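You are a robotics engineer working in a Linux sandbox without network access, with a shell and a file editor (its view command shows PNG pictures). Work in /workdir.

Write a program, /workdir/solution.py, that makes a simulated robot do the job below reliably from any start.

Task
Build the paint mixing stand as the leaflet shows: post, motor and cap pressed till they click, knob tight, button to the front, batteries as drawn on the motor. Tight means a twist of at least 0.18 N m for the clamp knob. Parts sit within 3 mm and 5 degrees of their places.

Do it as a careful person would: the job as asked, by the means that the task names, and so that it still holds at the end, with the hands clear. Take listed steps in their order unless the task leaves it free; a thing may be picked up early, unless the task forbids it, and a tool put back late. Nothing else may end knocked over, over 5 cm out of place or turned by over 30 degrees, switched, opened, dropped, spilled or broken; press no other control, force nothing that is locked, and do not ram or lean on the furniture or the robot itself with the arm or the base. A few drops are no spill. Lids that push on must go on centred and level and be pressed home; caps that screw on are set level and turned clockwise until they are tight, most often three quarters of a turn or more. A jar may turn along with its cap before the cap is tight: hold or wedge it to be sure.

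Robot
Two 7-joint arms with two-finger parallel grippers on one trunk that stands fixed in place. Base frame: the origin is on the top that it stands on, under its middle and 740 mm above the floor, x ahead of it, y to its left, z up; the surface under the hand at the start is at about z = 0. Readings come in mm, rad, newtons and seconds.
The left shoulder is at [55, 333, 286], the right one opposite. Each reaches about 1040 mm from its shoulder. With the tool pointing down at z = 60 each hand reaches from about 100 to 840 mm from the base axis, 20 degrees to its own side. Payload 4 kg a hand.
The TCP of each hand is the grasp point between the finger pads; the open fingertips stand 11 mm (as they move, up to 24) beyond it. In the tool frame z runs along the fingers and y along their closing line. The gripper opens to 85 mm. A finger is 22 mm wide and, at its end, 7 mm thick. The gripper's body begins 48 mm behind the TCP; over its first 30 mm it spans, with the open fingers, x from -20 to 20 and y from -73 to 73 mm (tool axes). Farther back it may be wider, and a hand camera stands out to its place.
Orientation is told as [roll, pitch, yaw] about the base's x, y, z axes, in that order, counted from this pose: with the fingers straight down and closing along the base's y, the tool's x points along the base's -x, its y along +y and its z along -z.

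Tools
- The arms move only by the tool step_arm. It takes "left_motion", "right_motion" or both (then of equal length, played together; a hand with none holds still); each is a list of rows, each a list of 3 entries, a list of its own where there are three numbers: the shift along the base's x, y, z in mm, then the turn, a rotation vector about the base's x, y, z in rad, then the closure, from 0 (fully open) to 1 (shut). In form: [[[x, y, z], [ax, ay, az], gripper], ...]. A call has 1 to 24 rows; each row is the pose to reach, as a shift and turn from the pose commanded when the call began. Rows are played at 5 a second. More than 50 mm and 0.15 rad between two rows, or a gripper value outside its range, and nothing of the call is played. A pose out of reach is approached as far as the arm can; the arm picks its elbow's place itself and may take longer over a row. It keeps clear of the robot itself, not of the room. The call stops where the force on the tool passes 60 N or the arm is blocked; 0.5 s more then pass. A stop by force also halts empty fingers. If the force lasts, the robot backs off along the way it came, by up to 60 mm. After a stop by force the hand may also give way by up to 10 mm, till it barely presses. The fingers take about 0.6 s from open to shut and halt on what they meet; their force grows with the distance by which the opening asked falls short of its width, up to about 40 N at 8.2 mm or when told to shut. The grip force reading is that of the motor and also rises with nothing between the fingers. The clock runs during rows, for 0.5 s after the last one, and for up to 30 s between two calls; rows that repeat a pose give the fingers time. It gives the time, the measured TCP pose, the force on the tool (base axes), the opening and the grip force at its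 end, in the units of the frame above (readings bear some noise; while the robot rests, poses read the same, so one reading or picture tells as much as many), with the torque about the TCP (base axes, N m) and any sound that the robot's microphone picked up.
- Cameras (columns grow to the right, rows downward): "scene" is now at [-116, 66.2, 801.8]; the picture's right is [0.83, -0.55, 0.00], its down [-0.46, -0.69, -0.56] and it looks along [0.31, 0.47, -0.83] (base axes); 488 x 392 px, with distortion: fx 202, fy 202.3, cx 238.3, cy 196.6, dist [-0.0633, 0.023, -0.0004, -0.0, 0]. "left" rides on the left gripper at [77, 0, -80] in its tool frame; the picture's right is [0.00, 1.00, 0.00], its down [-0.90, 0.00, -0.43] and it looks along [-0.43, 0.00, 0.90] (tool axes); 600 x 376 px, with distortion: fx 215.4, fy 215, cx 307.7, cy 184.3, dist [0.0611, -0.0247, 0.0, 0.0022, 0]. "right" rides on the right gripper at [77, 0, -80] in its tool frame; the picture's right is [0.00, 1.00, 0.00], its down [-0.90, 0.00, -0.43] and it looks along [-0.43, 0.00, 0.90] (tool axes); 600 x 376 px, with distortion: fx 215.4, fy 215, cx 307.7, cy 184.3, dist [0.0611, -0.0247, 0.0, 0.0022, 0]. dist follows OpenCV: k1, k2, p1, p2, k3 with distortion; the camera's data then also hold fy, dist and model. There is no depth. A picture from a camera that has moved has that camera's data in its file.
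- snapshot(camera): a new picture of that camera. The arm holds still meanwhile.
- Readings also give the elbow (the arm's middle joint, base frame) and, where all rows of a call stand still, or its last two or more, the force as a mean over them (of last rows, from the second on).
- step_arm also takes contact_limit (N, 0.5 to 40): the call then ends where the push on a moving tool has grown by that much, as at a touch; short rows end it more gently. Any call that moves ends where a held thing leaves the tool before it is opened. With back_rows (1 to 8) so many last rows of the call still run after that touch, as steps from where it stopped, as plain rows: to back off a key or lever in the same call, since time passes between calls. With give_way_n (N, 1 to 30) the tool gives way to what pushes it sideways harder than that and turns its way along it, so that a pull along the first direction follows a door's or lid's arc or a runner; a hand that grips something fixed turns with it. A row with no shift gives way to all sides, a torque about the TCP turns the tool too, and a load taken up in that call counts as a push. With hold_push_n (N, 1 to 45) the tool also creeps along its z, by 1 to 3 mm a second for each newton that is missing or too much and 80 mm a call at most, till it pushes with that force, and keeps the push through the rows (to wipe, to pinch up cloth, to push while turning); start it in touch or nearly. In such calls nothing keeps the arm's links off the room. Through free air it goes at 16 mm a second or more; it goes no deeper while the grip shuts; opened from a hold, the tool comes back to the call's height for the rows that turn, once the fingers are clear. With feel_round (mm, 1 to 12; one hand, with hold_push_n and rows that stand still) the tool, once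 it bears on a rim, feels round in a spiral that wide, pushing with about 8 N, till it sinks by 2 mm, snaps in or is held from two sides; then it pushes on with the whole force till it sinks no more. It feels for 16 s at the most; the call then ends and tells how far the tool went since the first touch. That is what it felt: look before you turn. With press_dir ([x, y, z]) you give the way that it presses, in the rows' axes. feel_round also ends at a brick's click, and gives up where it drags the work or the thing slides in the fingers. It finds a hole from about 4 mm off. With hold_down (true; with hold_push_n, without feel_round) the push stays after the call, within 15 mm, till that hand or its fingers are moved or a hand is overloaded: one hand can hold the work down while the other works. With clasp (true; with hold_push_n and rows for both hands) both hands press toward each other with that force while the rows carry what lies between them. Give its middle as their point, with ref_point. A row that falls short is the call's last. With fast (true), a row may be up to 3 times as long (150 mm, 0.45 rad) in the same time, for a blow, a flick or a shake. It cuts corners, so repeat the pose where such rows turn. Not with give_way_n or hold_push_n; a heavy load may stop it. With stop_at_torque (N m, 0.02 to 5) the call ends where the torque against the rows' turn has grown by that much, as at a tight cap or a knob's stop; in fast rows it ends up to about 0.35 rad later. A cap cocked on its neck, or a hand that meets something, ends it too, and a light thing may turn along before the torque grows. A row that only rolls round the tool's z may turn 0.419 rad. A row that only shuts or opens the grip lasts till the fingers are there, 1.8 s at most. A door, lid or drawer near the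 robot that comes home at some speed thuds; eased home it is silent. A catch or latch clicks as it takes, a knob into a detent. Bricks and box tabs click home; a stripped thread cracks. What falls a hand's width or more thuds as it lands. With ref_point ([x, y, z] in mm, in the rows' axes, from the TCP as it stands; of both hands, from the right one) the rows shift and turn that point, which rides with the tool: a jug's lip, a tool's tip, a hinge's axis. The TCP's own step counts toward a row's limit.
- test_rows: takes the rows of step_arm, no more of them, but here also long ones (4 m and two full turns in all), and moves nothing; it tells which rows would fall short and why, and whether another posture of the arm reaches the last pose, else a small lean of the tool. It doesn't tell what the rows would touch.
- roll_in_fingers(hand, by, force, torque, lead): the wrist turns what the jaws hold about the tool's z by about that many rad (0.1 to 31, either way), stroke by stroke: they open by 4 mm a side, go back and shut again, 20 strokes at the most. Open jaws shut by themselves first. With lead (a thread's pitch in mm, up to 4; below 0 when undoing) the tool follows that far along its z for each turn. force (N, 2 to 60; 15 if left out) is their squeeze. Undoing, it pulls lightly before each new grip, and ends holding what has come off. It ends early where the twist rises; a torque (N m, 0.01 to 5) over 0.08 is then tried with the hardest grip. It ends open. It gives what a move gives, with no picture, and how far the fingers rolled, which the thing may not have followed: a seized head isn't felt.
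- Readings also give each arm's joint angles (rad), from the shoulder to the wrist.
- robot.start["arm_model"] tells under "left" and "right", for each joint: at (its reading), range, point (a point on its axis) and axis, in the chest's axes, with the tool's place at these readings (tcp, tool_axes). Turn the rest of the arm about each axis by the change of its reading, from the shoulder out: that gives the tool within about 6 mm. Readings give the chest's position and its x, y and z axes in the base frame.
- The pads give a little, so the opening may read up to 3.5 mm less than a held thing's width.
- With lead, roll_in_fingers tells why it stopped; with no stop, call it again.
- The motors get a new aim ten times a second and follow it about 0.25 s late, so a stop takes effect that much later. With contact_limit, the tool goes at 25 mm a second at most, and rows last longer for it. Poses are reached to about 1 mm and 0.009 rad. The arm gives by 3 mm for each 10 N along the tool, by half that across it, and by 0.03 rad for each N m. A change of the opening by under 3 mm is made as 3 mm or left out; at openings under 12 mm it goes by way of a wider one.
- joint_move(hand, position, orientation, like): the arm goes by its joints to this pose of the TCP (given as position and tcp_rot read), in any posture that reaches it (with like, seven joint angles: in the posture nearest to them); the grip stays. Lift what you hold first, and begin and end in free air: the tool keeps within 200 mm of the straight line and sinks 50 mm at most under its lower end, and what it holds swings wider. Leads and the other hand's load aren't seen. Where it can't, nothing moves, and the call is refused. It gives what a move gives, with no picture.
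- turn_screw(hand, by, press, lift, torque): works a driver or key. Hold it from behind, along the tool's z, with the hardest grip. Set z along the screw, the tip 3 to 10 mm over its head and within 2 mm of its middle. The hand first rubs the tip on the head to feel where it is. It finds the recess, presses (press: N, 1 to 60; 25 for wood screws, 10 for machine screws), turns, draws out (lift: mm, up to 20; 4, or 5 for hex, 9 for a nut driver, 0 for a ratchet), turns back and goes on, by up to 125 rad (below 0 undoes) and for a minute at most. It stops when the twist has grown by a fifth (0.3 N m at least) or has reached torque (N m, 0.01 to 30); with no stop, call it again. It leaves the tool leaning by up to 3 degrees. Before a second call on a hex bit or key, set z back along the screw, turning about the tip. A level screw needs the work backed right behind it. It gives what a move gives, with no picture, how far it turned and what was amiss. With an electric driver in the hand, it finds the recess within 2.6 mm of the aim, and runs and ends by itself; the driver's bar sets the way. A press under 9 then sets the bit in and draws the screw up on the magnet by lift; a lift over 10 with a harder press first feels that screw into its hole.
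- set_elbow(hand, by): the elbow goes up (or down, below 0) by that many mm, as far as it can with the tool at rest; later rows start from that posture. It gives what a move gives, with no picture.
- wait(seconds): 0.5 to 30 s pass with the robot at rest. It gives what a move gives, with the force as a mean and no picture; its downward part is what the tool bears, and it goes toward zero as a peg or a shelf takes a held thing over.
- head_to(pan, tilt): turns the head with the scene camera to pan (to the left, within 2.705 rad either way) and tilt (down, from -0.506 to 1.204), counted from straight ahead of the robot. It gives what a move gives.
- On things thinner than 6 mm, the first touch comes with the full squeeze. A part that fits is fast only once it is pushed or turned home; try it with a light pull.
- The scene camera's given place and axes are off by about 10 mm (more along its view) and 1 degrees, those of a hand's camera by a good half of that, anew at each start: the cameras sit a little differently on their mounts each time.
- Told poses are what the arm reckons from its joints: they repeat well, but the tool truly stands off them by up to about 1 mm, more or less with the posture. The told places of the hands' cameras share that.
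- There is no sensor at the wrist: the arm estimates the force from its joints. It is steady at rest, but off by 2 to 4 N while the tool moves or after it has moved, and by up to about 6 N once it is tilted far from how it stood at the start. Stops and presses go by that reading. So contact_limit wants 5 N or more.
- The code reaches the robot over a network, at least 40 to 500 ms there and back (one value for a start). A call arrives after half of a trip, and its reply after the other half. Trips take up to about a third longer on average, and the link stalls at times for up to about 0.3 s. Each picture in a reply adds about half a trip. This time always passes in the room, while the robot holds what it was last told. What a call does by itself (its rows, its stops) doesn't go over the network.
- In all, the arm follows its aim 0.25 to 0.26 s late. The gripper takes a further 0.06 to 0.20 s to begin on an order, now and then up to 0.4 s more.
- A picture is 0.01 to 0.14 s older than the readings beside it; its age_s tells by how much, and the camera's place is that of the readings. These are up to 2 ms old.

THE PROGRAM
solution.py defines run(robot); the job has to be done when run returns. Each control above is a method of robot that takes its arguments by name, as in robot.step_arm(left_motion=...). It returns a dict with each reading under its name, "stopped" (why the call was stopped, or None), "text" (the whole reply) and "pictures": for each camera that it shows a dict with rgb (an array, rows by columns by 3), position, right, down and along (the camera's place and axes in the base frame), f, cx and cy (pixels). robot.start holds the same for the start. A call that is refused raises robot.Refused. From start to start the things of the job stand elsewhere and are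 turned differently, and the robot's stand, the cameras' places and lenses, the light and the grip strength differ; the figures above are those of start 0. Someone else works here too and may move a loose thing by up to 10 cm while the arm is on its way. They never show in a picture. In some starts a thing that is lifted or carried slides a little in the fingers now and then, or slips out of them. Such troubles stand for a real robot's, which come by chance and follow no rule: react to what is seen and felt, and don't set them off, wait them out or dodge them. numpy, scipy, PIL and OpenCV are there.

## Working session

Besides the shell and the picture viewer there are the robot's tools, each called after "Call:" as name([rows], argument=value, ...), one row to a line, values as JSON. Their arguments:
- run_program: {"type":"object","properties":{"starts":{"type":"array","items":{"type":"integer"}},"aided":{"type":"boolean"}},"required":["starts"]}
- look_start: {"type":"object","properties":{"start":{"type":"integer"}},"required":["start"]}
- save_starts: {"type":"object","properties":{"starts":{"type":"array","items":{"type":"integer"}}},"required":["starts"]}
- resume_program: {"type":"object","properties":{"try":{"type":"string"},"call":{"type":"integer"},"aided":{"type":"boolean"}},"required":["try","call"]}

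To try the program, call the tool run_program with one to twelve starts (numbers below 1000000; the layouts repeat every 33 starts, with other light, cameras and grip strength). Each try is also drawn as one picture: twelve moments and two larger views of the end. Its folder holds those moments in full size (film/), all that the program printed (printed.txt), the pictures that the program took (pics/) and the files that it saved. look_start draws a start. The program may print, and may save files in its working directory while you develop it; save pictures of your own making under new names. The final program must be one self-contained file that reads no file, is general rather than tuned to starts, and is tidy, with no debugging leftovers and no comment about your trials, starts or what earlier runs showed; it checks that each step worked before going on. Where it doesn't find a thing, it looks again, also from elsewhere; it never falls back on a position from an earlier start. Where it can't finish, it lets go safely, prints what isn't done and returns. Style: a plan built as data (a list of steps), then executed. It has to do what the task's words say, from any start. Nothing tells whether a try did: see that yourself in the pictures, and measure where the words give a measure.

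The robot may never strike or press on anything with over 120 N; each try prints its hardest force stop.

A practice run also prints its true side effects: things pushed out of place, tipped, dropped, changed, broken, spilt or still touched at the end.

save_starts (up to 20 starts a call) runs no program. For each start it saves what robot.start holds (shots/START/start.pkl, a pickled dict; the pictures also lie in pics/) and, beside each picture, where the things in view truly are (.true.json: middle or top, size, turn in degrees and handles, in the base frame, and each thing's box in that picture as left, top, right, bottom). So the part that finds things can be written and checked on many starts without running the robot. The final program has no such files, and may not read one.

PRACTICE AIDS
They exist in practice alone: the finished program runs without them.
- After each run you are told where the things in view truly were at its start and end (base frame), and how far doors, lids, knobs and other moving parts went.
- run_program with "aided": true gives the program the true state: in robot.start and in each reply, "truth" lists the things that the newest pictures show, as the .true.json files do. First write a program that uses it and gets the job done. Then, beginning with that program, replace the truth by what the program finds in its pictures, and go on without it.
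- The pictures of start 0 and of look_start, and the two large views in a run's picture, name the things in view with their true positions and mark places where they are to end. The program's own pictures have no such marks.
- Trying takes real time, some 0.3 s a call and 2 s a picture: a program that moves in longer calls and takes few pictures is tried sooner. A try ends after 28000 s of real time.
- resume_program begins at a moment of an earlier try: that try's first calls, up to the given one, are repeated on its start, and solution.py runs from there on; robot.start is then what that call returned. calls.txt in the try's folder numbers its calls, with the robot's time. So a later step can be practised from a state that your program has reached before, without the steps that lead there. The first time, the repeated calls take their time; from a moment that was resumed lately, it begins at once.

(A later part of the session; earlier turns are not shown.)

```bash
cd /workdir && cat dev/off.py dev/c1.py dev/lay.py dev/fake.py dev/p1.py dev/sh.py; ls runs runs/012_start22 shots/22 shots/22/pics; cat shots/22/pics/*scene.true.json | head -c 3000
```

```text
import os;os.environ['OMP_NUM_THREADS']=os.environ['OPENBLAS_NUM_THREADS']='1'
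import sys,pickle,glob,json,time
sys.path[:0]=['dev']
from mont import mont
for f in sorted(glob.glob('/workdir/src/[a-y]_*.py')):
    exec(compile(open(f).read(),f,'exec'))
exec(open('dev/truth.py').read())
np.set_printoptions(suppress=True,linewidth=200,precision=2)
KINDS={k.name:k for k in NAMES.values()}
_st=pickle.load(open('shots/1/start.pkl','rb'))
CH={h:Chain(_st['arm_model'][h],pose(_st['chest position'])) for h in('left','right')}
def load(run):
    V=[]
    for i,d in enumerate(pickle.load(open(glob.glob(f'runs/{run}*')[0]+'/shots.pkl','rb'))):
        h=d['hand'];sp=np.concatenate([CH[k].spheres(np.array(d['joints'][k]),k!=h) for k in CH])
        v=View(d,h,d['tools'][h],d['widths'][h],sp);v.tag=f"{i}:{d['tag']}";v.truth=d.get('truth');v.d=d;V.append(v)
    return V
def truth_things(V):
    ts=list({(t['name'],tuple(t['centre'])):t for v in V for t in v.truth}.values())
    return [Thing(NAMES[t['name']],true_pose(t)) for t in ts if t['name'] in NAMES]
def draw(view,items,k=4,pad=15,box=None,gain=1.4,lines=True,size=None,screens=None,mask=False):
    pts=[];
    for shape,T in items:
        m=mark_edges(view,view.camera,shape,T,2,screens,spacing=2.5)
        if m is not None:
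            uv=view.project(apply(T,m.points))[0];pts.append((uv,match(m,uv,0.8)[1]))
    if not pts and box is None: return np.zeros((10,10,3),np.uint8)
    if box is None:
        a=np.concatenate([p[0] for p in pts]);box=[*np.maximum(a.min(0)-pad,0).astype(int),*(a.max(0)+pad).astype(int)]
    im=view.rgb[:,:,::-1].copy()
    if mask: im[view.blocked,2]+=50
    im=im[box[1]:box[3],box[0]:box[2]]
    if size: k=min(size/im.shape[0],size/im.shape[1])
    im=np.clip(255*(im/255.)**(1/gain),0,255).astype(np.uint8)
    im=cv2.resize(im,None,fx=k,fy=k,interpolation=cv2.INTER_CUBIC)
    if lines:
      for uv,t in pts:
        for p,q in zip((uv-box[:2]+0.5)*k-0.5,t): cv2.circle(im,(int(p[0]*16),int(p[1]*16)),14 if k>1.5 else 6,(0,255,255) if q>0.4 else (0,0,255),-1,cv2.LINE_AA,4)
    im=np.ascontiguousarray(im[::-1,::-1]);cv2.putText(im,getattr(view,'tag',''),(2,12),0,0.4,(255,255,255),1)
    return im
def vec(T): return np.r_[T[:3,3],np.degrees(Rotation.from_matrix(T[:3,:3]).as_rotvec())]
def fitdims(build,dims,free,T,views,sigma,reaches=(5,3,2,2),vs=0.25,per_view=None,screens=None):
    dims=dict(dims);nf=len(free);nv=len(views)
    x=np.zeros(nf+6+3*nv);sc=np.r_[[5]*nf,sigma[:3],np.radians(sigma[3:]),[vs]*(3*nv)];d0=dict(dims)
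    def dd(x): return {**d0,**{k:d0[k]+x[i] for i,k in enumerate(free)}}
    def TT(x,j): return shift(*x[nf+6+3*j:nf+9+3*j])@(per_view[j] if per_view else np.eye(4))@T@nudge(x[nf:nf+6])
    for reach in reaches:
        sh=build(**dd(x));M=[mark_edges(v,v.camera,sh,TT(x,j),reach,screens) for j,v in enumerate(views)]
        dE=[(build(**dd(x+np.eye(len(x))[i]*1e-3)).ends-sh.ends)/1e-3 for i in range(nf)];xl=x.copy()
        for spread in np.geomspace(0.7*reach,0.3*reach,5):
            H=np.diag(1/sc**2);g=-x/sc**2;sup=cnt=0
            for j,(v,m) in enumerate(zip(views,M)):
                if m is None: continue
                def f(x):
                    E=sh.ends[m.edge]+sum((x[i]-xl[i])*dE[i][m.edge] for i in range(nf))
                    return v.pixels(apply(inverse(v.camera)@TT(x,j),E[:,0]+m.along[:,None]*(E[:,1]-E[:,0])))
                uv=f(x);off,tr=match(m,uv,spread);J=np.zeros((len(uv),len(x)))
                for i in list(range(nf+6))+[nf+6+3*j+k for k in range(3)]:
                    d=np.zeros(len(x));d[i]=1e-4;J[:,i]=np.einsum('ij,ij->i',f(x+d)-uv,m.normal)/1e-4
                w=m.weight*tr/0.25;H+=J.T@(J*w[:,None]);g+=J.T@(w*off);sup+=m.weight@match(m,uv,0.8)[1];cnt+=m.weight.sum()
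            x=x+np.linalg.solve(H,g)
    s=np.sqrt(np.diag(np.linalg.inv(H)))
    print(' '.join(f'{k}={dd(x)[k]:.2f}({s[i]:.2f})' for i,k in enumerate(free)),'support %.2f'%(sup/cnt))
    P=T@nudge(x[nf:nf+6]);print('  pose',P[:3,3],'yaw %.2f lean %.2f'%(heading(P),lean(P)))
    return dd(x),P,[TT(x,j) for j in range(nv)]
exec(open('dev/off.py').read())
V=load('012');T=truth_things(V[:9])
d=np.array([vec(inverse(v.tool@CAMERA_MOUNT)@v.told) for v in V]);print(d.mean(0),d.std(0))
def calib(views,things,reaches=(12,8,5,3,2,2)):
    for v in views: v.mount(np.eye(4),8)
    M={h:Unknown(np.eye(4),[6,6,6,.7,.7,.7]) for h in CH};U={t:Unknown(t.pose,[3,3,.3,.05,.05,2]) for t in things}
    S=[]
    for v in views:
        sh=Unknown(np.eye(4),[.4,.4,.4,.04,.04,.04]);v.sh=sh
        S+=[Sighting(v,t.kind.shape,U[t],None,(M[v.side],sh)) for t in things]
    t0=time.time();s=adjust(S,reaches)
    print('support %.2f'%s,'%.1fs'%(time.time()-t0),{h:vec(M[h].pose) for h in M},vec(U[things[0]].pose))
    return M,U
B=[t for t in T if t.kind is BASE];big=B+[t for t in T if t.kind in(ARM,HOLDER,CAP,KNOB)]
calib(V[:9],B);calib(V[:9],big);calib(V[9:17],B);calib(V[9:17],big);calib(V[:17],B);M,U=calib(V[:17],big)
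for t in big: print(t.kind.name,vec(U[t].pose),vec(t.pose))
print(np.array([vec(v.sh.pose) for v in V[:17]]))
for v in V: v.mount(M[v.side].pose,1.5)
pickle.dump({h:M[h].pose for h in M},open('dev/cal012.pkl','wb'))
mont([draw(V[i],[(t.kind.shape,U[t].pose if t in U else t.pose) for t in T],k=1.08,box=[0,0,600,376],mask=True) for i in (2,6,9,10,11,12,13,14,15,16,22,40)],'dev/m.png',3)
exec(open('dev/off.py').read())
from maps import things as raw_things
def layout(s):
    ts=raw_things(s);names=[t['name'] for t in ts]
    sp=[t for t in ts if t['name']=='orange spinner arm'][0]
    by=sp['centre'][1]+364
    if 'mixer stand base' not in names: ts.append(dict(name='mixer stand base',centre=[295,by,24],size=[185,112,48],yaw=-90,tilt=0,foot_top_z=[0,48]))
    if 'mixer leaflet' not in names: ts.append(dict(name='mixer leaflet',centre=[569,by,133],size=[420,193,265],yaw=-90,tilt=0,foot_top_z=[0,265]))
    if 'spinner leaflet' not in names: ts.append(dict(name='spinner leaflet',centre=[569,by-564,133],size=[420,193,265],yaw=-90,tilt=0,foot_top_z=[0,265]))
    return ts
def world_of(s):
    ts=layout(s)
    return World([Thing(NAMES[t['name']],true_pose(t)) for t in ts if t['name'] in NAMES],true_clutter(ts))
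class Still:
    def __init__(s,n): s.start=pickle.load(open(f'shots/{n}/start.pkl','rb'))
import sys;sys.path[:0]=['dev']
exec(open('solution.py').read())
import json,time
from maps import things as raw_things
exec(open('dev/lay.py').read().split('raw_things\n',1)[1])
class Fake:
    class Refused(Exception): pass
    def __init__(s,n):
        s.start=pickle.load(open(f'shots/{n}/start.pkl','rb'));s.r={k:v for k,v in s.start.items()};s.r['stopped']=None;s.ts=layout(n)
        chest=pose(s.start['chest position']);s.ch={h:Chain(s.start['arm_model'][h],chest) for h in('left','right')}
        s.T={h:pose(s.r[h+'_position'],Rotation.from_euler('xyz',s.r[h+'_tcp_rot']).as_matrix()@TOOL_DOWN) for h in s.ch};s.r['text']='';s.worst=9
    def track(s,h,T):
        q,ok=s.ch[h].solve(T[None],np.array([s.r[h+'_joint angles']]),8);s.T[h]=T
        room=np.minimum(q-s.ch[h].low,s.ch[h].high-q).min()
        if not ok[0] or room<0.0: print('!!! LIMIT',h,q,T[:3,3])
        s.r[h+'_joint angles']=q[0];s.r[h+'_position']=T[:3,3];s.r[h+'_tcp_rot']=Rotation.from_matrix(T[:3,:3]@TOOL_DOWN).as_euler('xyz')
    def step_arm(s,**a):
        h='left' if 'left_motion' in a else 'right';A=P=s.T[h];assert 0<len(a[h+'_motion'])<=24
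        for d,w,g in a[h+'_motion']:
            T=pose(A[:3,3]+d,cv2.Rodrigues(np.array(w))[0]@A[:3,:3]);mm,dg=gap(P,T);assert mm<=50 and dg<=8.59,(mm,dg);P=T;s.track(h,T);s.r['time']+=0.2
        s.r['time']+=0.8;s.r[h+'_width']=max(85*(1-g),WIDTH.get(h,0));return dict(s.r)
    def set_elbow(s,hand,by):
        q=s.ch[hand].postures(s.T[hand][None])[0][0];q[6]+=round((s.r[hand+'_joint angles'][6]-q[6])/2/math.pi)*2*math.pi;s.r[hand+'_joint angles']=q;s.r['time']+=2;return dict(s.r)
    def roll_in_fingers(s,**a): return dict(s.r,stopped='torque')
    def snapshot(s,camera):
        d=dict(s.start['pictures'][camera]);C=s.T[camera]@CAMERA_MOUNT;d.update(position=C[:3,3],right=C[:3,0],down=C[:3,1],along=C[:3,2]);s.r['time']+=.5
        return dict(s.r,pictures={camera:d},truth=s.ts)
WIDTH={}
_take=Job.take
def take(self,c,t): WIDTH[c.hand.side]=c.grip.width;_take(self,c,t)
Job.take=take
Eyes.refit=lambda *a:None;Eyes.refit_load=lambda *a:None;checkpoint=lambda *a:None
Link.call=lambda self,c,**a:(setattr(self,'n',getattr(self,'n',0)+1),_call(self,c,**a))[1]
for n in eval(sys.argv[1]):
    f=Fake(n);t0=time.time();SHOTS.clear();WIDTH.clear();run(f);print('START',n,'time',f.r['time'],'calls',JOB.link.n,'cpu',time.time()-t0,flush=True)
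exec(open('dev/lay.py').read())
ST=[(POST,shift(-60,0,18)),(BEAKER,shift(40,0,18)),(ARM,shift(-9.7,0,128)),(KNOB,shift(-60,0,142.3)),(WHISK,shift(39.8,0,30.5)),(MOTOR,shift(39.8,0,142.3)),(BATTERY,shift(39.8-9,0,212)),(BATTERY,shift(39.8+9,0,262)@INVERTED),(CAP,shift(39.8,0,236))]
for s in eval(sys.argv[1]):
    w=world_of(s);link=Link(Still(s));hands=[Hand(link,'left'),Hand(link,'right')]
    B=[t for t in w.things if t.kind is BASE][0].pose;out=f'{s:2d}'
    t0=time.time()
    for k,rel in ST:
        c=[t for t in w.things if t.kind is k and not t.fitted]
        if k is BATTERY: c=[t for t in c if t.pose[2,2]*rel[2,2]>0]
        if not c: out+=f' | {k.name} ?';continue
        th=c[0];way=plan_carries(hands,w,th,B@rel)
        out+=f' | {k.name[:4]} '+(' '.join(f"{c.hand.side[0]}{180-lean(c.pick.tool):.0f}/{180-lean(c.place.tool):.0f}:{c.merit:.1f}" for c in way) or 'NONE!!')
        th.pose=B@rel;th.fitted=True
    print(out,'%.0fs'%(time.time()-t0),flush=True)
import sys,pickle,cv2,numpy as np
sys.path.insert(0,'dev')
from mont import mont
# usage: sh.py run idx,idx,... cols scale [rot] [crop x0,y0,x1,y1]
S=pickle.load(open(sys.argv[1]+'/shots.pkl','rb'))
idx=[int(i) for i in sys.argv[2].split(',')] if sys.argv[2]!='all' else range(len(S))
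ims=[]
for i in idx:
    im=np.ascontiguousarray(S[i]['rgb'][:,:,::-1])
    if len(sys.argv)>6:
        a=list(map(int,sys.argv[6].split(',')));im=im[a[1]:a[3],a[0]:a[2]]
    if len(sys.argv)>5 and sys.argv[5]=='1': im=im[::-1,::-1]
    im=cv2.resize(im,None,fx=float(sys.argv[4]),fy=float(sys.argv[4]),interpolation=cv2.INTER_CUBIC)
    cv2.putText(im,f"{i} {S[i]['tag']}",(3,14),0,0.5,(0,255,255),1)
    ims.append(im)
mont(ims,'dev/m.png',int(sys.argv[3]))
runs:
003_start1
004_start1
005_start1
006_start1
007_start1
008_start1
009_start1
010_start1
011_start1
012_start22

runs/012_start22:
calls.txt
ck_arm.pkl
ck_beaker.pkl
ck_knob.pkl
ck_post.pkl
film
film.png
pics
printed.txt
shots.pkl
solution.py

shots/22:
pics
start.pkl

shots/22/pics:
000_left.json
000_left.png
000_left.true.json
000_right.json
000_right.png
000_right.true.json
000_scene.json
000_scene.png
000_scene.true.json
{"time_s": 0.0, "things": [{"name": "green mixing beaker", "centre": [400.0, 130.0, 39.0], "size": [59.0, 58.0, 78.0], "yaw": 86.0, "tilt": 0, "foot_top_z": [0.0, 78.0], "box": [200, 136, 219, 164]}, {"name": "mixer arm", "centre": [134.0, 185.0, 10.0], "size": [141.0, 42.0, 20.0], "yaw": -95.0, "tilt": 0, "foot_top_z": [0.0, 20.0], "box": [159, 221, 208, 243]}, {"name": "long whisk", "centre": [327.0, -137.0, 101.0], "size": [23.0, 23.0, 142.0], "yaw": -102.0, "tilt": 0, "foot_top_z": [30.0, 172.0], "box": [297, 151, 306, 161]}, {"name": "red-tipped battery", "centre": [316.0, 281.0, 25.0], "size": [14.0, 14.0, 50.0], "yaw": -168.0, "tilt": 0, "foot_top_z": [0.0, 50.0], "box": [157, 168, 165, 179]}, {"name": "red-tipped battery", "centre": [338.0, -86.0, 31.0], "size": [14.0, 14.0, 50.0], "yaw": -102.0, "tilt": 180, "foot_top_z": [6.0, 56.0], "box": [274, 167, 280, 177]}, {"name": "square post",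 "centre": [402.0, 283.0, 68.0], "size": [32.0, 32.0, 136.0], "yaw": -126.0, "tilt": 0, "foot_top_z": [0.0, 136.0], "box": [152, 129, 172, 158]}, {"name": "clamp knob", "centre": [349.0, 369.0, 10.0], "size": [30.0, 30.0, 19.0], "yaw": -92.0, "tilt": 0, "foot_top_z": [0.0, 19.0], "box": [132, 161, 143, 170]}, {"name": "mixer motor", "centre": [244.0, 281.0, 51.0], "size": [42.0, 38.0, 102.0], "yaw": -85.0, "tilt": 0, "foot_top_z": [0.0, 102.0], "box": [143, 179, 165, 203]}, {"name": "battery cap", "centre": [131.0, -83.0, 12.0], "size": [42.0, 26.0, 24.0], "yaw": 113.0, "tilt": 0, "foot_top_z": [0.0, 25.0], "box": [266, 231, 283, 246]}, {"name": "whisk holder", "centre": [337.0, -91.0, 74.0], "size": [140.0, 60.0, 148.0], "yaw": -102.0, "tilt": 0, "foot_top_z": [0.0, 148.0], "box": [254, 154, 306, 191]}, {"name": "mixer leaflet", "centre": [549.0, 91.0, 133.0], "size": [420.0, 193.0, 265.0], "yaw": -89.0, "tilt": 0, "foot_top_z": [0.0, 265.0], "box": [152, 46, 299, 149]}, {"name": "orange spinner arm", "centre": [335.0, -240.0, 13.0], "size": [208.0, 24.0, 26.0], "yaw": 0.0, "tilt": 0, "foot_top_z": [0.0, 26.0], "box": [317, 152, 330, 211]}, {"name": "mixer stand base", "centre": [295.0, 124.0, 24.0], "size": [185.0, 112.0, 48.0], "yaw": -90.0, "tilt": 0, "foot_top_z": [0.0, 48.0], "box": [178, 167, 239, 203]}, {"name": "blue spinner arm", "centre": [335.0, -305.0, 13.0], "size": [208.0, 24.0, 26.0], "yaw": 0.0, "tilt": 0, "foot_top_z": [0.0, 26.0], "box": [336, 153, 351, 213]}, {"name": "canvas peg", "centre": [185.0, -240.0, 15.0], "size": [24.0, 24.0, 29.0], "yaw": -90.0, "tilt": 0, "foot_top_z": [0.0, 29.0], "box": [321, 220, 332, 229]}, {"name": "canvas peg", "centre": [185.0, -295.0, 15.0], "size": [24.0, 24.0, 29.0], "yaw": -90.0, "tilt": 0, "foot_top_z": [0.0, 29.0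], "box": [340, 220, 350, 230]}]}
```

```bash
cd /workdir && head -c 9000 dev/list.txt; cat runs/012_start22/printed.txt | head -c 9000
```

```text
0 [206.8, 781.2, 277.0] [376.2, 3.4, 295.9] [0.0, 0.0, 0.0] [0.0, 0.0, 0.0] [0.984, 0.976] [-0.0, 0.2, 285.8] [('scene', (392, 488), 202.0), ('right', (376, 600), 215.4), ('left', (376, 600), 215.4)]
1 [421.2, 185.0, 350.4] [429.3, -163.6, 307.9] [0.002, 0.004, 0.0] [0.0, 0.002, 0.0] [0.267, 1.079] [-0.0, 0.1, 285.8] [('scene', (392, 488), 235.0), ('right', (376, 600), 215.4), ('left', (376, 600), 215.4)]
2 [419.9, 187.0, 336.9] [430.2, -163.5, 328.1] [0.0, 0.002, 0.002] [0.0, 0.0, -0.002] [0.309, 1.201] [-0.1, 0.1, 285.8] [('scene', (392, 488), 227.4), ('right', (376, 600), 215.4), ('left', (376, 600), 215.4)]
3 [497.6, 218.6, 284.0] [442.6, -124.8, 306.2] [0.0, 0.0, 0.0] [0.0, 0.0, -0.002] [0.12, 1.176] [0.0, -0.2, 285.6] [('scene', (392, 488), 249.9), ('right', (376, 600), 215.4), ('left', (376, 600), 215.4)]
4 [443.2, 443.4, 350.4] [376.5, 6.9, 356.4] [0.0, 0.0, 0.0] [0.005, -0.002, -0.002] [0.449, 1.014] [-0.0, 0.0, 285.9] [('scene', (392, 488), 269.8), ('right', (376, 600), 215.4), ('left', (376, 600), 215.4)]
5 [62.4, 676.6, 359.7] [375.9, 6.0, 300.6] [0.0, 0.0, 0.0] [0.002, 0.002, -0.002] [0.942, 1.007] [0.1, 0.0, 285.9] [('scene', (392, 488), 247.6), ('right', (376, 600), 215.4), ('left', (376, 600), 215.4)]
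6 [499.8, 378.2, 326.5] [369.5, -72.9, 376.7] [0.0, -0.002, -0.002] [0.002, 0.0, -0.006] [0.251, 1.201] [0.1, -0.1, 285.8] [('scene', (392, 488), 246.6), ('right', (376, 600), 215.4), ('left', (376, 600), 215.4)]
7 [494.5, 225.3, 287.8] [443.0, -123.7, 290.6] [0.0, 0.0, 0.002] [0.0, 0.0, 0.0] [0.148, 1.201] [0.0, -0.1, 285.9] [('scene', (392, 488), 217.6), ('right', (376, 600), 215.4), ('left', (376, 600), 215.4)]
8 [436.9, 608.3, 305.2] [374.7, 34.6, 364.3] [0.0, 0.002, 0.001] [0.002, 0.002, -0.002] [0.686, 0.991] [0.2, -0.2, 285.7] [('scene', (392, 488), 256.1), ('right', (376, 600), 215.4), ('left', (376, 600), 215.4)]
9 [406.7, 214.5, 279.8] [490.8, -234.7, 304.9] [0.0, 0.0, 0.0] [0.002, -0.002, -0.005] [0.239, 1.161] [0.1, -0.1, 285.8] [('scene', (392, 488), 221.9), ('right', (376, 600), 215.4), ('left', (376, 600), 215.4)]
10 [494.3, 328.0, 296.8] [434.4, -151.8, 329.4] [-0.002, -0.002, 0.002] [0.0, -0.001, 0.0] [0.405, 1.201] [-0.2, 0.1, 285.8] [('scene', (392, 488), 221.0), ('right', (376, 600), 215.4), ('left', (376, 600), 215.4)]
11 [167.5, 662.9, 385.9] [375.6, 22.7, 345.3] [0.0, 0.0, 0.0] [0.0, 0.0, -0.002] [0.668, 1.045] [-0.1, 0.0, 285.9] [('scene', (392, 488), 249.2), ('right', (376, 600), 215.4), ('left', (376, 600), 215.4)]
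12 [396.7, 232.6, 356.6] [446.1, -109.1, 299.5] [0.0, 0.0, 0.0] [-0.003, 0.0, -0.001] [0.414, 1.159] [0.0, -0.1, 285.9] [('scene', (392, 488), 260.9), ('right', (376, 600), 215.4), ('left', (376, 600), 215.4)]
13 [427.3, 169.9, 286.2] [488.9, -237.3, 322.9] [0.0, 0.0, -0.002] [0.0, -0.002, -0.002] [0.349, 1.117] [-0.1, -0.0, 285.7] [('scene', (392, 488), 213.3), ('right', (376, 600), 215.4), ('left', (376, 600), 215.4)]
14 [425.8, 338.1, 355.5] [449.1, -97.8, 316.2] [0.0, -0.002, -0.001] [0.0, 0.0, 0.0] [0.237, 1.047] [0.0, 0.1, 285.7] [('scene', (392, 488), 250.8), ('right', (376, 600), 215.4), ('left', (376, 600), 215.4)]
15 [491.3, 357.5, 354.1] [455.1, -63.2, 281.0] [0.004, 0.0, -0.002] [0.0, 0.0, 0.0] [0.272, 1.136] [0.0, -0.1, 285.7] [('scene', (392, 488), 199.8), ('right', (376, 600), 215.4), ('left', (376, 600), 215.4)]
16 [410.2, 208.0, 298.4] [501.1, -209.4, 293.7] [0.002, -0.002, -0.002] [0.0, 0.0, 0.0] [-0.031, 1.201] [0.1, -0.0, 285.9] [('scene', (392, 488), 234.5), ('right', (376, 600), 215.4), ('left', (376, 600), 215.4)]
17 [392.7, 480.5, 352.3] [453.5, 76.3, 332.2] [0.0, 0.0, 0.0] [0.004, -0.002, 0.002] [0.693, 1.138] [0.1, 0.1, 285.7] [('scene', (392, 488), 243.0), ('right', (376, 600), 215.4), ('left', (376, 600), 215.4)]
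18 [207.9, 781.4, 288.1] [373.6, 47.8, 255.9] [0.0, 0.0, -0.002] [0.0, 0.0, -0.002] [0.901, 0.981] [-0.1, 0.1, 285.7] [('scene', (392, 488), 215.0), ('right', (376, 600), 215.4), ('left', (376, 600), 215.4)]
19 [420.8, 185.6, 370.3] [433.3, -153.8, 298.8] [0.0, 0.001, 0.0] [0.0, 0.0, 0.0] [0.408, 1.052] [0.0, 0.0, 285.9] [('scene', (392, 488), 236.4), ('right', (376, 600), 215.4), ('left', (376, 600), 215.4)]
20 [488.7, 561.7, 311.3] [368.9, 73.2, 344.7] [0.0, 0.0, 0.0] [0.002, 0.0, -0.001] [0.791, 0.995] [-0.0, 0.0, 285.9] [('scene', (392, 488), 267.2), ('right', (376, 600), 215.4), ('left', (376, 600), 215.4)]
21 [520.3, 332.7, 278.1] [436.8, -143.9, 293.2] [0.002, -0.002, -0.002] [0.002, -0.002, 0.0] [0.033, 1.145] [0.0, 0.1, 285.8] [('scene', (392, 488), 200.2), ('right', (376, 600), 215.4), ('left', (376, 600), 215.4)]
22 [389.9, 243.4, 376.5] [359.0, -113.5, 357.8] [0.002, 0.002, 0.0] [0.0, 0.0, -0.002] [0.066, 1.147] [0.2, 0.3, 286.0] [('scene', (392, 488), 271.6), ('right', (376, 600), 215.4), ('left', (376, 600), 215.4)]
23 [411.6, 205.7, 305.3] [424.5, -177.1, 343.5] [0.002, 0.0, 0.002] [0.0, 0.0, 0.0] [0.115, 1.197] [-0.1, 0.1, 286.0] [('scene', (392, 488), 271.3), ('right', (376, 600), 215.4), ('left', (376, 600), 215.4)]
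24 [469.3, 274.1, 318.5] [367.9, -76.3, 339.7] [-0.002, 0.0, -0.002] [0.0, 0.0, 0.0] [0.353, 1.016] [-0.1, 0.1, 285.7] [('scene', (392, 488), 265.8), ('right', (376, 600), 215.4), ('left', (376, 600), 215.4)]
25 [451.2, 302.7, 306.4] [369.3, -70.5, 349.0] [0.004, -0.002, 0.0] [0.0, 0.002, -0.003] [0.19, 1.154] [-0.2, -0.0, 285.7] [('scene', (392, 488), 243.1), ('right', (376, 600), 215.4), ('left', (376, 600), 215.4)]
26 [409.3, 209.0, 355.2] [353.6, -128.9, 377.0] [-0.002, 0.0, 0.0] [-0.002, 0.0, 0.002] [0.185, 1.136] [0.2, -0.1, 285.8] [('scene', (392, 488), 207.4), ('right', (376, 600), 215.4), ('left', (376, 600), 215.4)]
27 [458.5, 427.8, 372.1] [375.9, 2.8, 325.9] [0.0, 0.0, 0.0] [0.0, 0.002, -0.002] [0.709, 1.105] [0.1, 0.2, 285.7] [('scene', (392, 488), 199.3), ('right', (376, 600), 215.4), ('left', (376, 600), 215.4)]
28 [476.1, 262.6, 289.3] [434.7, -148.8, 333.7] [0.002, 0.0, 0.0] [0.0, 0.0, 0.0] [0.237, 1.014] [-0.2, -0.1, 285.7] [('scene', (392, 488), 247.8), ('right', (376, 600), 215.4), ('left', (376, 600), 215.4)]
29 [414.7, 198.2, 370.5] [431.8, -157.9, 318.2] [0.0, 0.0, 0.0] [0.0, 0.0, -0.002] [0.075, 1.152] [-0.0, -0.2, 285.8] [('scene', (392, 488), 257.6), ('right', (376, 600), 215.4), ('left', (376, 600), 215.4)]
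30 [415.5, 196.6, 320.1] [447.6, -103.4, 323.8] [0.0, 0.0, 0.0] [-0.002, 0.002, 0.0] [0.131, 1.168] [0.1, -0.1, 285.7] [('scene', (392, 488), 227.7), ('right', (376, 600), 215.4), ('left', (376, 600), 215.4)]
31 [169.1, 662.4, 378.3] [370.1, 68.0, 373.3] [0.0, 0.0, 0.0] [0.002, 0.0, 0.0] [0.81, 1.134] [-0.0, 0.1, 285.7] [('scene', (392, 488), 219.4), ('right', (376, 600), 215.4), ('left', (376, 600), 215.4)]
32 [406.8, 633.0, 325.2] [375.5, 23.6, 331.8] [0.0, 0.0, 0.0] [0.001, -0.001, 0.0] [0.621, 1.136] [0.0, 0.1, 285.9] [('scene', (392, 488), 211.8), ('right', (376, 600), 215.4), ('left', (376, 600), 215.4)]
green mixing beaker 33
    0 [149.0, 617.0, 39.0] [59.0, 58.0, 78.0] 14.0 0 [0.0, 78.0] {}
    1 [119.0, -166.0, 39.0] [59.0, 58.0, 78.0] -75.0 0 [0.0, 78.0] {}
    2 [188.0, -34.0, 39.0] [59.0, 58.0, 78.0] -20.0 0 [0.0, 78.0] {}
    3 [245.0, -24.0, 39.0] [59.0, 58.0, 78.0] -10.0 0 [0.0, 78.0] {}
    4 [92.0, 137.0, 39.0] [59.0, 58.0, 78.0] 30.0 0 [0.0, 78.0] {}
    5 [181.0, 312.0, 39.0] [59.0, 58.0, 78.0] 70.0 0 [0.0, 78.0] {}
    6 [402.0, 132.0, 39.0] [59.0, 58.0, 78.0] -5.0 0 [0.0, 78.0] {}
    7 [121.0, -37.0, 39.0] [59.0, 58.0, 78.0] -116.0 0 [0.0, 78.0] {}
    8 [410.0, 264.0, 39.0] [59.0, 58.0, 78.0] 77.0 0 [0.0, 78.0] {}
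    9 [398.0, 14.0, 39.0] [59.0, 58.0, 78.0] 6.0 0 [0.0, 78.0] {}
    10 [412.0, 134.0, 39.0] [59.0, 58.0, 78.0] -134.0 0 [0.0, 78.0] {}
    11 [171.0, 318.0, 39.0] [59.0, 58.0, 78.0] -107.0 0 [0.0, 78.0] {}
    12 [369.0, -16.0, 39.0] [59.0, 58.0, 78.0] 163.0 0 [0.0, 78.0] {}
    13 [104.0, -79.0, 39.0] [59.0, 58.0, 78.0] 2.0 0 [0.0, 78.0] {}
    14 [157.0, 62.0, 39.0] [59.0, 58.0, 78.0] 171.0 0 [0.0, 78.0] {}
    15 [143.0, -2.0, 39.0] [59.0, 58.0, 78.0] 120.0 0 [0.0, 78.0] {}
    16 [109.0, -175.0, 39.0] [59.0, 58.0, 78.0] -30.0 0 [0.0, 78.0] {}
    17 [14.0, 152.0, 39.0] [59.0, 58.0, 78.0] -30.0 0 [0.0, 78.0] {}
    18 [186.0, 271.0, 39.0] [59.0, 58.0, 78.0] 157.0 0 [0.0, 78.0] {}
    19 [117.0, 52.0, 39.0] [59.0, 58.0, 78.0] 165.0 0 [0.0, 78.0] {}
    20 [402.0, 406.0, 39.0] [59.0, 58.0, 78.0] -90.0 0 [0.0, 78.0] {}
    21 [160.0, 37.0, 39.0] [59.0, 58.0, 78.0] -59.0 0 [0.0, 78.0] {}
    22 [400.0, 130.0, 39.0] [59.0, 58.0, 78.0] 86.0 0 [0.0, 78.0] {}
    23 [44.0, -100.0, 39.0] [59.0, 58.0, 78.0] 83.0 0 [0.0, 78.0] {}
    24 [158.0, -35.0, 39.0] [59.0, 58.0, 78.0] -139.0 0 [0.0, 78.0] {}
    25 [216.0, -38.0, 39.0] [59.0, 58.0, 78.0] 25.0 0 [0.0, 78.0] {}
    26 [227.0, -40.0, 39.0] [59.0, 58.0, 78.0] -8.0 0 [0.0, 78.0] {}
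    27 [417.0, 17.0, 39.0] [59.0, 58.0, 78.0] -99.0 0 [0.0, 78.0] {}
    28 [132.0, 43.0, 39.0] [59.0, 58.0, 78.0] 169.0 0 [0.0, 78.0] {}
    29 [391.0, -19.0, 39.0] [59.0, 58.0, 78.0] 86.0 0 [0.0, 78.0] {}
    30 [133.0, 27.0#1 t1 set_elbow r  {'by': 250} [ 359.  -113.5  357.7] [ 0.   0.  -0.1] F [0.  0.  0.1] w 85.2 0.0 q [ 0.25  0.16 -0.45  1.54  0.07  1.46  2.44] ['right hand out of reach, approached as far as the arm can: row 1']
#2 t4 step_arm r 14  [ 319.7 -600.   390.3] [  0.1   0.3 -88.7] F [ 0.8 -1.3 -0.1] w 85.2 0.0 q [-0.62  0.14  0.23  1.44 -0.04  1.57  2.44] ["right joints allow a turn about the tool's z of: [5.585, -0.524]"]
#3 t6 set_elbow r  {'by': 250} [ 319.8 -600.   390.3] [  0.    0.2 -88.7] F [ 0.8 -1.4 -0.2] w 85.2 0.0 q [-0.62  0.14  0.23  1.44 -0.04  1.57  2.44] ['right hand out of reach, approached as far as the arm can: row 1']
#4 t8 set_elbow l  {'by': 250} [389.6 243.3 376.6] [0.  0.2 0. ] F [ 0.6  0.3 -0.4] w 85.2 0.0 q [ 2.19 -0.14  1.82  1.59  0.13  1.52  2.77] ['left hand out of reach, approached as far as the arm can: row 1']
#5 t11 step_arm l 14  [338.2 506.3 348.1] [-1.7  2.  90. ] F [-1.1 -0.5 -0.6] w 85.2 0.0 q [ 1.55 -0.03  2.19  1.71 -0.02  1.41  2.21] ["left joints allow a turn about the tool's z of: [0.873, -5.236]"]
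#6 t15 step_arm l 14  [120.3 640.2 320.3] [   0.1    5.  -179.8] F [ 0.9 -0.4  0.4] w 85.2 0.1 q [ 0.97  0.    2.51  1.82 -0.09  1.32  1.55] ["left joints allow a turn about the tool's z of: [1.396, -4.538]"]
#7 t16 set_elbow l  {'by': 250} [120.6 640.  319.9] [   0.1    4.9 -180. ] F [ 0.7 -0.3  0.5] w 85.2 0.1 q [ 0.98  0.    2.51  1.82 -0.09  1.32  1.55] ['left hand out of reach, approached as far as the arm can: row 1']
#9 t17 set_elbow l  {'by': 250} [120.6 640.  319.9] [   0.1    4.9 -180. ] F [ 0.7 -0.4  0.5] w 85.2 0.2 q [ 0.98  0.    2.51  1.82 -0.09  1.32  1.55] ['left hand out of reach, approached as far as the arm can: row 1']
#10 t21 step_arm l 14  [400.1 559.4 320.3] [  0.    5.  -89.9] F [-0.6 -0.4  0.7] w 85.2 0.0 q [ 2.01 -0.25  2.45  1.6   0.24  1.32 -1.17] ["left joints allow a turn about the tool's z of: [5.061, -1.92]"]
#11 t22 set_elbow l  {'by': 250} [399.6 559.7 320.4] [  0.1   5.  -90. ] F [-0.8 -0.2  0.6] w 85.2 0.0 q [ 2.   -0.25  2.45  1.6   0.24  1.32 -1.16] ['left hand out of reach, approached as far as the arm can: row 1']
#13 t23 set_elbow l  {'by': 250} [399.6 559.7 320.3] [  0.1   5.  -90. ] F [-0.9 -0.2  0.7] w 85.2 0.0 q [ 2.   -0.25  2.45  1.6   0.24  1.32 -1.16] ['left hand out of reach, approached as far as the arm can: row 1']
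#14 t26 step_arm l 14  [429.5 300.9 319.6] [  -0.1    5.  -180. ] F [-0.8 -0.1  0.2] w 85.2 0.0 q [ 2.15 -0.16  1.97  1.75  0.17  1.25 -0.23] ["left joints allow a turn about the tool's z of: [4.363, -2.967]"]
#15 t27 set_elbow l  {'by': 250} [429.6 301.  319.7] [   0.     5.  -179.9] F [-0.7 -0.3  0.2] w 85.2 0.0 q [ 2.15 -0.16  1.97  1.75  0.17  1.25 -0.23] ['left hand out of reach, approached as far as the arm can: row 1']
#17 t28 set_elbow l  {'by': 250} [429.6 300.9 319.7] [   0.     5.  -179.9] F [-0.7 -0.2  0.2] w 85.2 0.0 q [ 2.15 -0.16  1.97  1.75  0.17  1.25 -0.23] ['left hand out of reach, approached as far as the arm can: row 1']
#18 t32 step_arm l 14  [310.2 329.6 320.2] [-0.4  4.9 89.9] F [ 0.4 -0.6  0.7] w 85.2 0.0 q [ 2.05  0.24  2.45  1.96 -0.24  1.4   2.03] ["left joints allow a turn about the tool's z of: [1.047, -6.109]"]
#19 t33 set_elbow l  {'by': 250} [310.7 329.8 320.1] [-0.2  4.9 90. ] F [1.4 0.2 0.2] w 85.2 0.1 q [ 2.4   0.17  2.7   1.96 -0.16  1.37  1.91] ['left hand out of reach, approached as far as the arm can: row 1']
#21 t34 set_elbow l  {'by': 250} [310.6 329.8 320.2] [-0.2  4.9 90. ] F [1.3 0.2 0.2] w 85.2 0.1 q [ 2.4   0.17  2.69  1.96 -0.16  1.37  1.91] ['left hand out of reach, approached as far as the arm can: row 1']
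#22 t37 step_arm l 10  [230.  119.6 319.9] [  0.1   5.3 149.8] F [-0.7  0.6 -0.2] w 85.2 0.0 q [ 2.27  0.71  2.29  1.98 -0.57  1.59  0.63] ["left joints allow a turn about the tool's z of: [2.967, -0.175]"]
#23 t40 set_elbow l  {'by': 250} [230.4 119.7 319.6] [  0.1   5.2 149.7] F [-0.1  1.   0.5] w 85.2 0.0 q [ 2.98  0.28  2.4   1.98 -0.2   1.29  0.01] ['left hand out of reach, approached as far as the arm can: row 1']
#25 t41 set_elbow l  {'by': 250} [230.3 119.8 319.6] [  0.1   5.2 149.7] F [-0.1  1.   0.6] w 85.2 0.1 q [ 2.98  0.28  2.4   1.98 -0.2   1.29  0.01] ['left hand out of reach, approached as far as the arm can: row 1']
#26 t46 step_arm l 19  [149.9 690.  389.7] [   0.2   -0.2 -104.1] F [0.3 0.8 0.5] w 85.2 0.1 q [ 1.29 -0.14  2.6   1.46  0.07  1.56 -0.02] ["left joints allow a turn about the tool's z of: [4.014, -2.967]"]
#27 t47 set_elbow l  {'by': 250} [149.9 690.  389.7] [   0.2   -0.2 -104.1] F [0.2 0.8 0.5] w 85.2 0.0 q [ 1.29 -0.14  2.6   1.46  0.07  1.56 -0.02] ['left hand out of reach, approached as far as the arm can: row 1']
#28 t48 set_elbow r  {'by': 250} [ 319.8 -599.9  390.3] [  0.    0.2 -88.6] F [ 0.8 -1.3 -0.2] w 85.2 0.2 q [-0.62  0.14  0.23  1.44 -0.04  1.57  2.44] ['right hand out of reach, approached as far as the arm can: row 1']
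#29 t51 step_arm r 14  [ 436.5 -390.3  354.2] [   1.9   -1.8 -179.4] F [-1.2 -1.2  0.4] w 85.2 0.0 q [-0.02  0.18  0.14  1.5   0.01  1.48  0.17] ["right joints allow a turn about the tool's z of: [3.316, -2.967]"]
#30 t54 step_arm r 14  [ 399.8 -150.6  319.3] [ 0.   5.  89.8] F [-1.2 -2.  -0.4] w 85.2 0.0 q [ 0.62  0.21  0.1   1.58  0.05  1.4  -2.11] ["right joints allow a turn about the tool's z of: [1.047, -5.411]"]
#32 t58 step_arm r 14  [199.6 -59.9 319.9] [   0.1    5.1 -180. ] F [-0.6 -1.1 -0.2] w 85.2 0.2 q [ 0.89 -0.02 -0.28  1.84  0.08  1.29 -1.19] ["right joints allow a turn about the tool's z of: [1.745, -4.189]"]
#33 t59 set_elbow r  {'by': 250} [199.9 -60.  320. ] [  0.    5.1 179.9] F [-0.6 -1.3 -0.2] w 85.2 0.1 q [ 0.89 -0.02 -0.28  1.84  0.08  1.29 -1.19] ['right hand out of reach, approached as far as the arm can: row 1']
#35 t60 set_elbow r  {'by': 250} [199.9 -60.  320. ] [  0.    5.1 179.9] F [-0.7 -1.2 -0.2] w 85.2 0.2 q [ 0.89 -0.02 -0.28  1.84  0.08  1.29 -1.19] ['right hand out of reach, approached as far as the arm can: row 1']
#36 t64 step_arm r 14  [380.4  49.3 319.7] [  0.    4.8 -90. ] F [-1.5 -0.5 -0.3] w 85.2 0.0 q [ 0.63  0.43 -0.32  1.3   0.08  1.37  0.64] ["right joints allow a turn about the tool's z of: [4.014, -3.142]"]
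#37 t65 set_elbow r  {'by': 250} [379.9  49.2 320.1] [  0.    4.8 -90.1] F [-1.3 -0.5 -0.2] w 85.2 0.1 q [ 0.63  0.43 -0.32  1.3   0.08  1.37  0.63] ['right hand out of reach, approached as far as the arm can: row 1']
#39 t66 set_elbow r  {'by': 250} [380.   49.2 320. ] [  0.    4.8 -90.1] F [-1.3 -0.5 -0.2] w 85.2 0.0 q [ 0.63  0.43 -0.32  1.3   0.08  1.37  0.63] ['right hand out of reach, approached as far as the arm can: row 1']
#40 t69 step_arm r 14  [299.7 150.8 320.5] [ 0.1  4.8 -0.1] F [ 0.  -1.4 -0.4] w 85.2 0.0 q [ 0.77  0.67 -0.67  0.98  0.31  1.62  1.83] ["right joints allow a turn about the tool's z of: [5.411, -1.396]"]
#41 t71 set_elbow r  {'by': 250} [299.9 150.5 320.4] [ 0.   4.8 -0.3] F [ 0.2 -0.3  0.8] w 85.2 0.0 q [ 0.96  0.6  -0.21  0.99  0.04  1.59  2.  ] ['right hand out of reach, approached as far as the arm can: row 1']
['battery cap', 'blue spinner arm', 'canvas peg', 'canvas peg', 'canvas rest', 'clamp knob', 'green mixing beaker', 'long whisk', 'mixer arm', 'mixer leaflet', 'mixer motor', 'mixer stand base', 'orange spinner arm', 'red-tipped battery', 'red-tipped battery', 'slotted hub', 'spinner base', 'spinner leaflet', 'square canvas', 'square post', 'thrust ring', 'thumb nut', 'whisk holder']
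#43 t72 set_elbow r  {'by': 250} [300.  150.6 320.4] [ 0.   4.8 -0.3] F [ 0.2 -0.3  0.8] w 85.2 0.0 q [ 0.96  0.6  -0.21  0.99  0.04  1.59  2.  ] ['right hand out of reach, approached as far as the arm can: row 1']
#44 t74 step_arm r 5  [318.5 123.9 208.2] [-0.2  0.2  0.1] F [-0.2 -0.4  0.1] w 85.2 0.1 q [ 0.95  0.59 -0.16  1.37  0.1   1.19  2.02] ["right joints allow a turn about the tool's z of: [5.934, -1.745]"]
#45 t75 set_elbow r  {'by': 250} [318.5 124.1 208.7] [-0.2  0.2  0.1] F [-0.2 -0.4 -0.1] w 85.2 0.1 q [ 0.95  0.59 -0.16  1.37  0.1   1.19  2.02] ['right hand out of reach, approached as far as the arm can: row 1']
#47 t76 set_elbow r  {'by': 250} [318.5 124.  208.6] [-0.2  0.2  0.1] F [-0.2 -0.4  0. ] w 85.2 0.1 q [ 0.95  0.59 -0.16  1.37  0.1   1.19  2.02] ['right hand out of reach, approached as far as the arm can: row 1']
#48 t80 step_arm r 18  [306.  143.1 208.6] [  -0.1  -14.  -119.5] F [-1.3 -2.   0.3] w 85.2 0.0 q [ 1.23  0.81  0.35  1.   -0.23  1.61  0.12] ["right joints allow a turn about the tool's z of: [3.491, -3.316]"]
#49 t81 set_elbow r  {'by': 250} [306.4 143.  208.3] [  -0.1  -14.1 -119.6] F [-1.4 -2.5  0.6] w 85.2 0.0 q [ 1.23  0.81  0.35  1.   -0.23  1.61  0.12] ['right hand out of reach, approached as far as the arm can: row 1']
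#51 t82 set_elbow r  {'by': 250} [306.4 143.  208.4] [  -0.1  -14.1 -119.6] F [-1.5 -2.5  0.6] w 85.2 0.1 q [ 1.23  0.81  0.35  1.   -0.23  1.61  0.12] ['right hand out of reach, approached as far as the arm can: row 1']
#52 t84 step_arm r 3  [306.4 142.8 253.7] [  -0.1  -14.  -119.6] F [-0.7 -1.
```

Call:
look_start(start=22)

```text
time: 0.0
left_position: [389.9, 243.4, 376.5]
left_tcp_rot: [0.002, 0.002, 0.0]
left_ft_force: [0.0, 0.0, 0.0]
left_ft_torque: [0.0, 0.0, 0.0]
left_width: 85.2
left_finger_force: 0.1
left_joint angles: [2.321, -0.674, 1.208, 1.593, 0.639, 1.778, 2.089]
left_elbow: [243.1, 511.9, 618.0]
right_position: [359.0, -113.5, 357.8]
right_tcp_rot: [0.0, 0.0, -0.002]
right_ft_force: [0.0, 0.0, 0.0]
right_ft_torque: [0.0, 0.0, 0.0]
right_width: 85.2
right_finger_force: 0.1
right_joint angles: [0.246, 0.162, -0.452, 1.536, 0.07, 1.461, 2.44]
right_elbow: [124.1, -319.8, 701.9]
chest position: [0.2, 0.3, 286.0]
chest axes: [[1.0, -0.0002, 0.0], [0.0002, 1.0, 0.0], [0.0, 0.0, 1.0]]
head pan, tilt: [0.066, 1.147]
pictures: runs/013_start22/pics/000_scene.png, runs/013_start22/pics/000_right.png, runs/013_start22/pics/000_left.png
```

View /workdir/runs/013_start22/pics/000_scene.png

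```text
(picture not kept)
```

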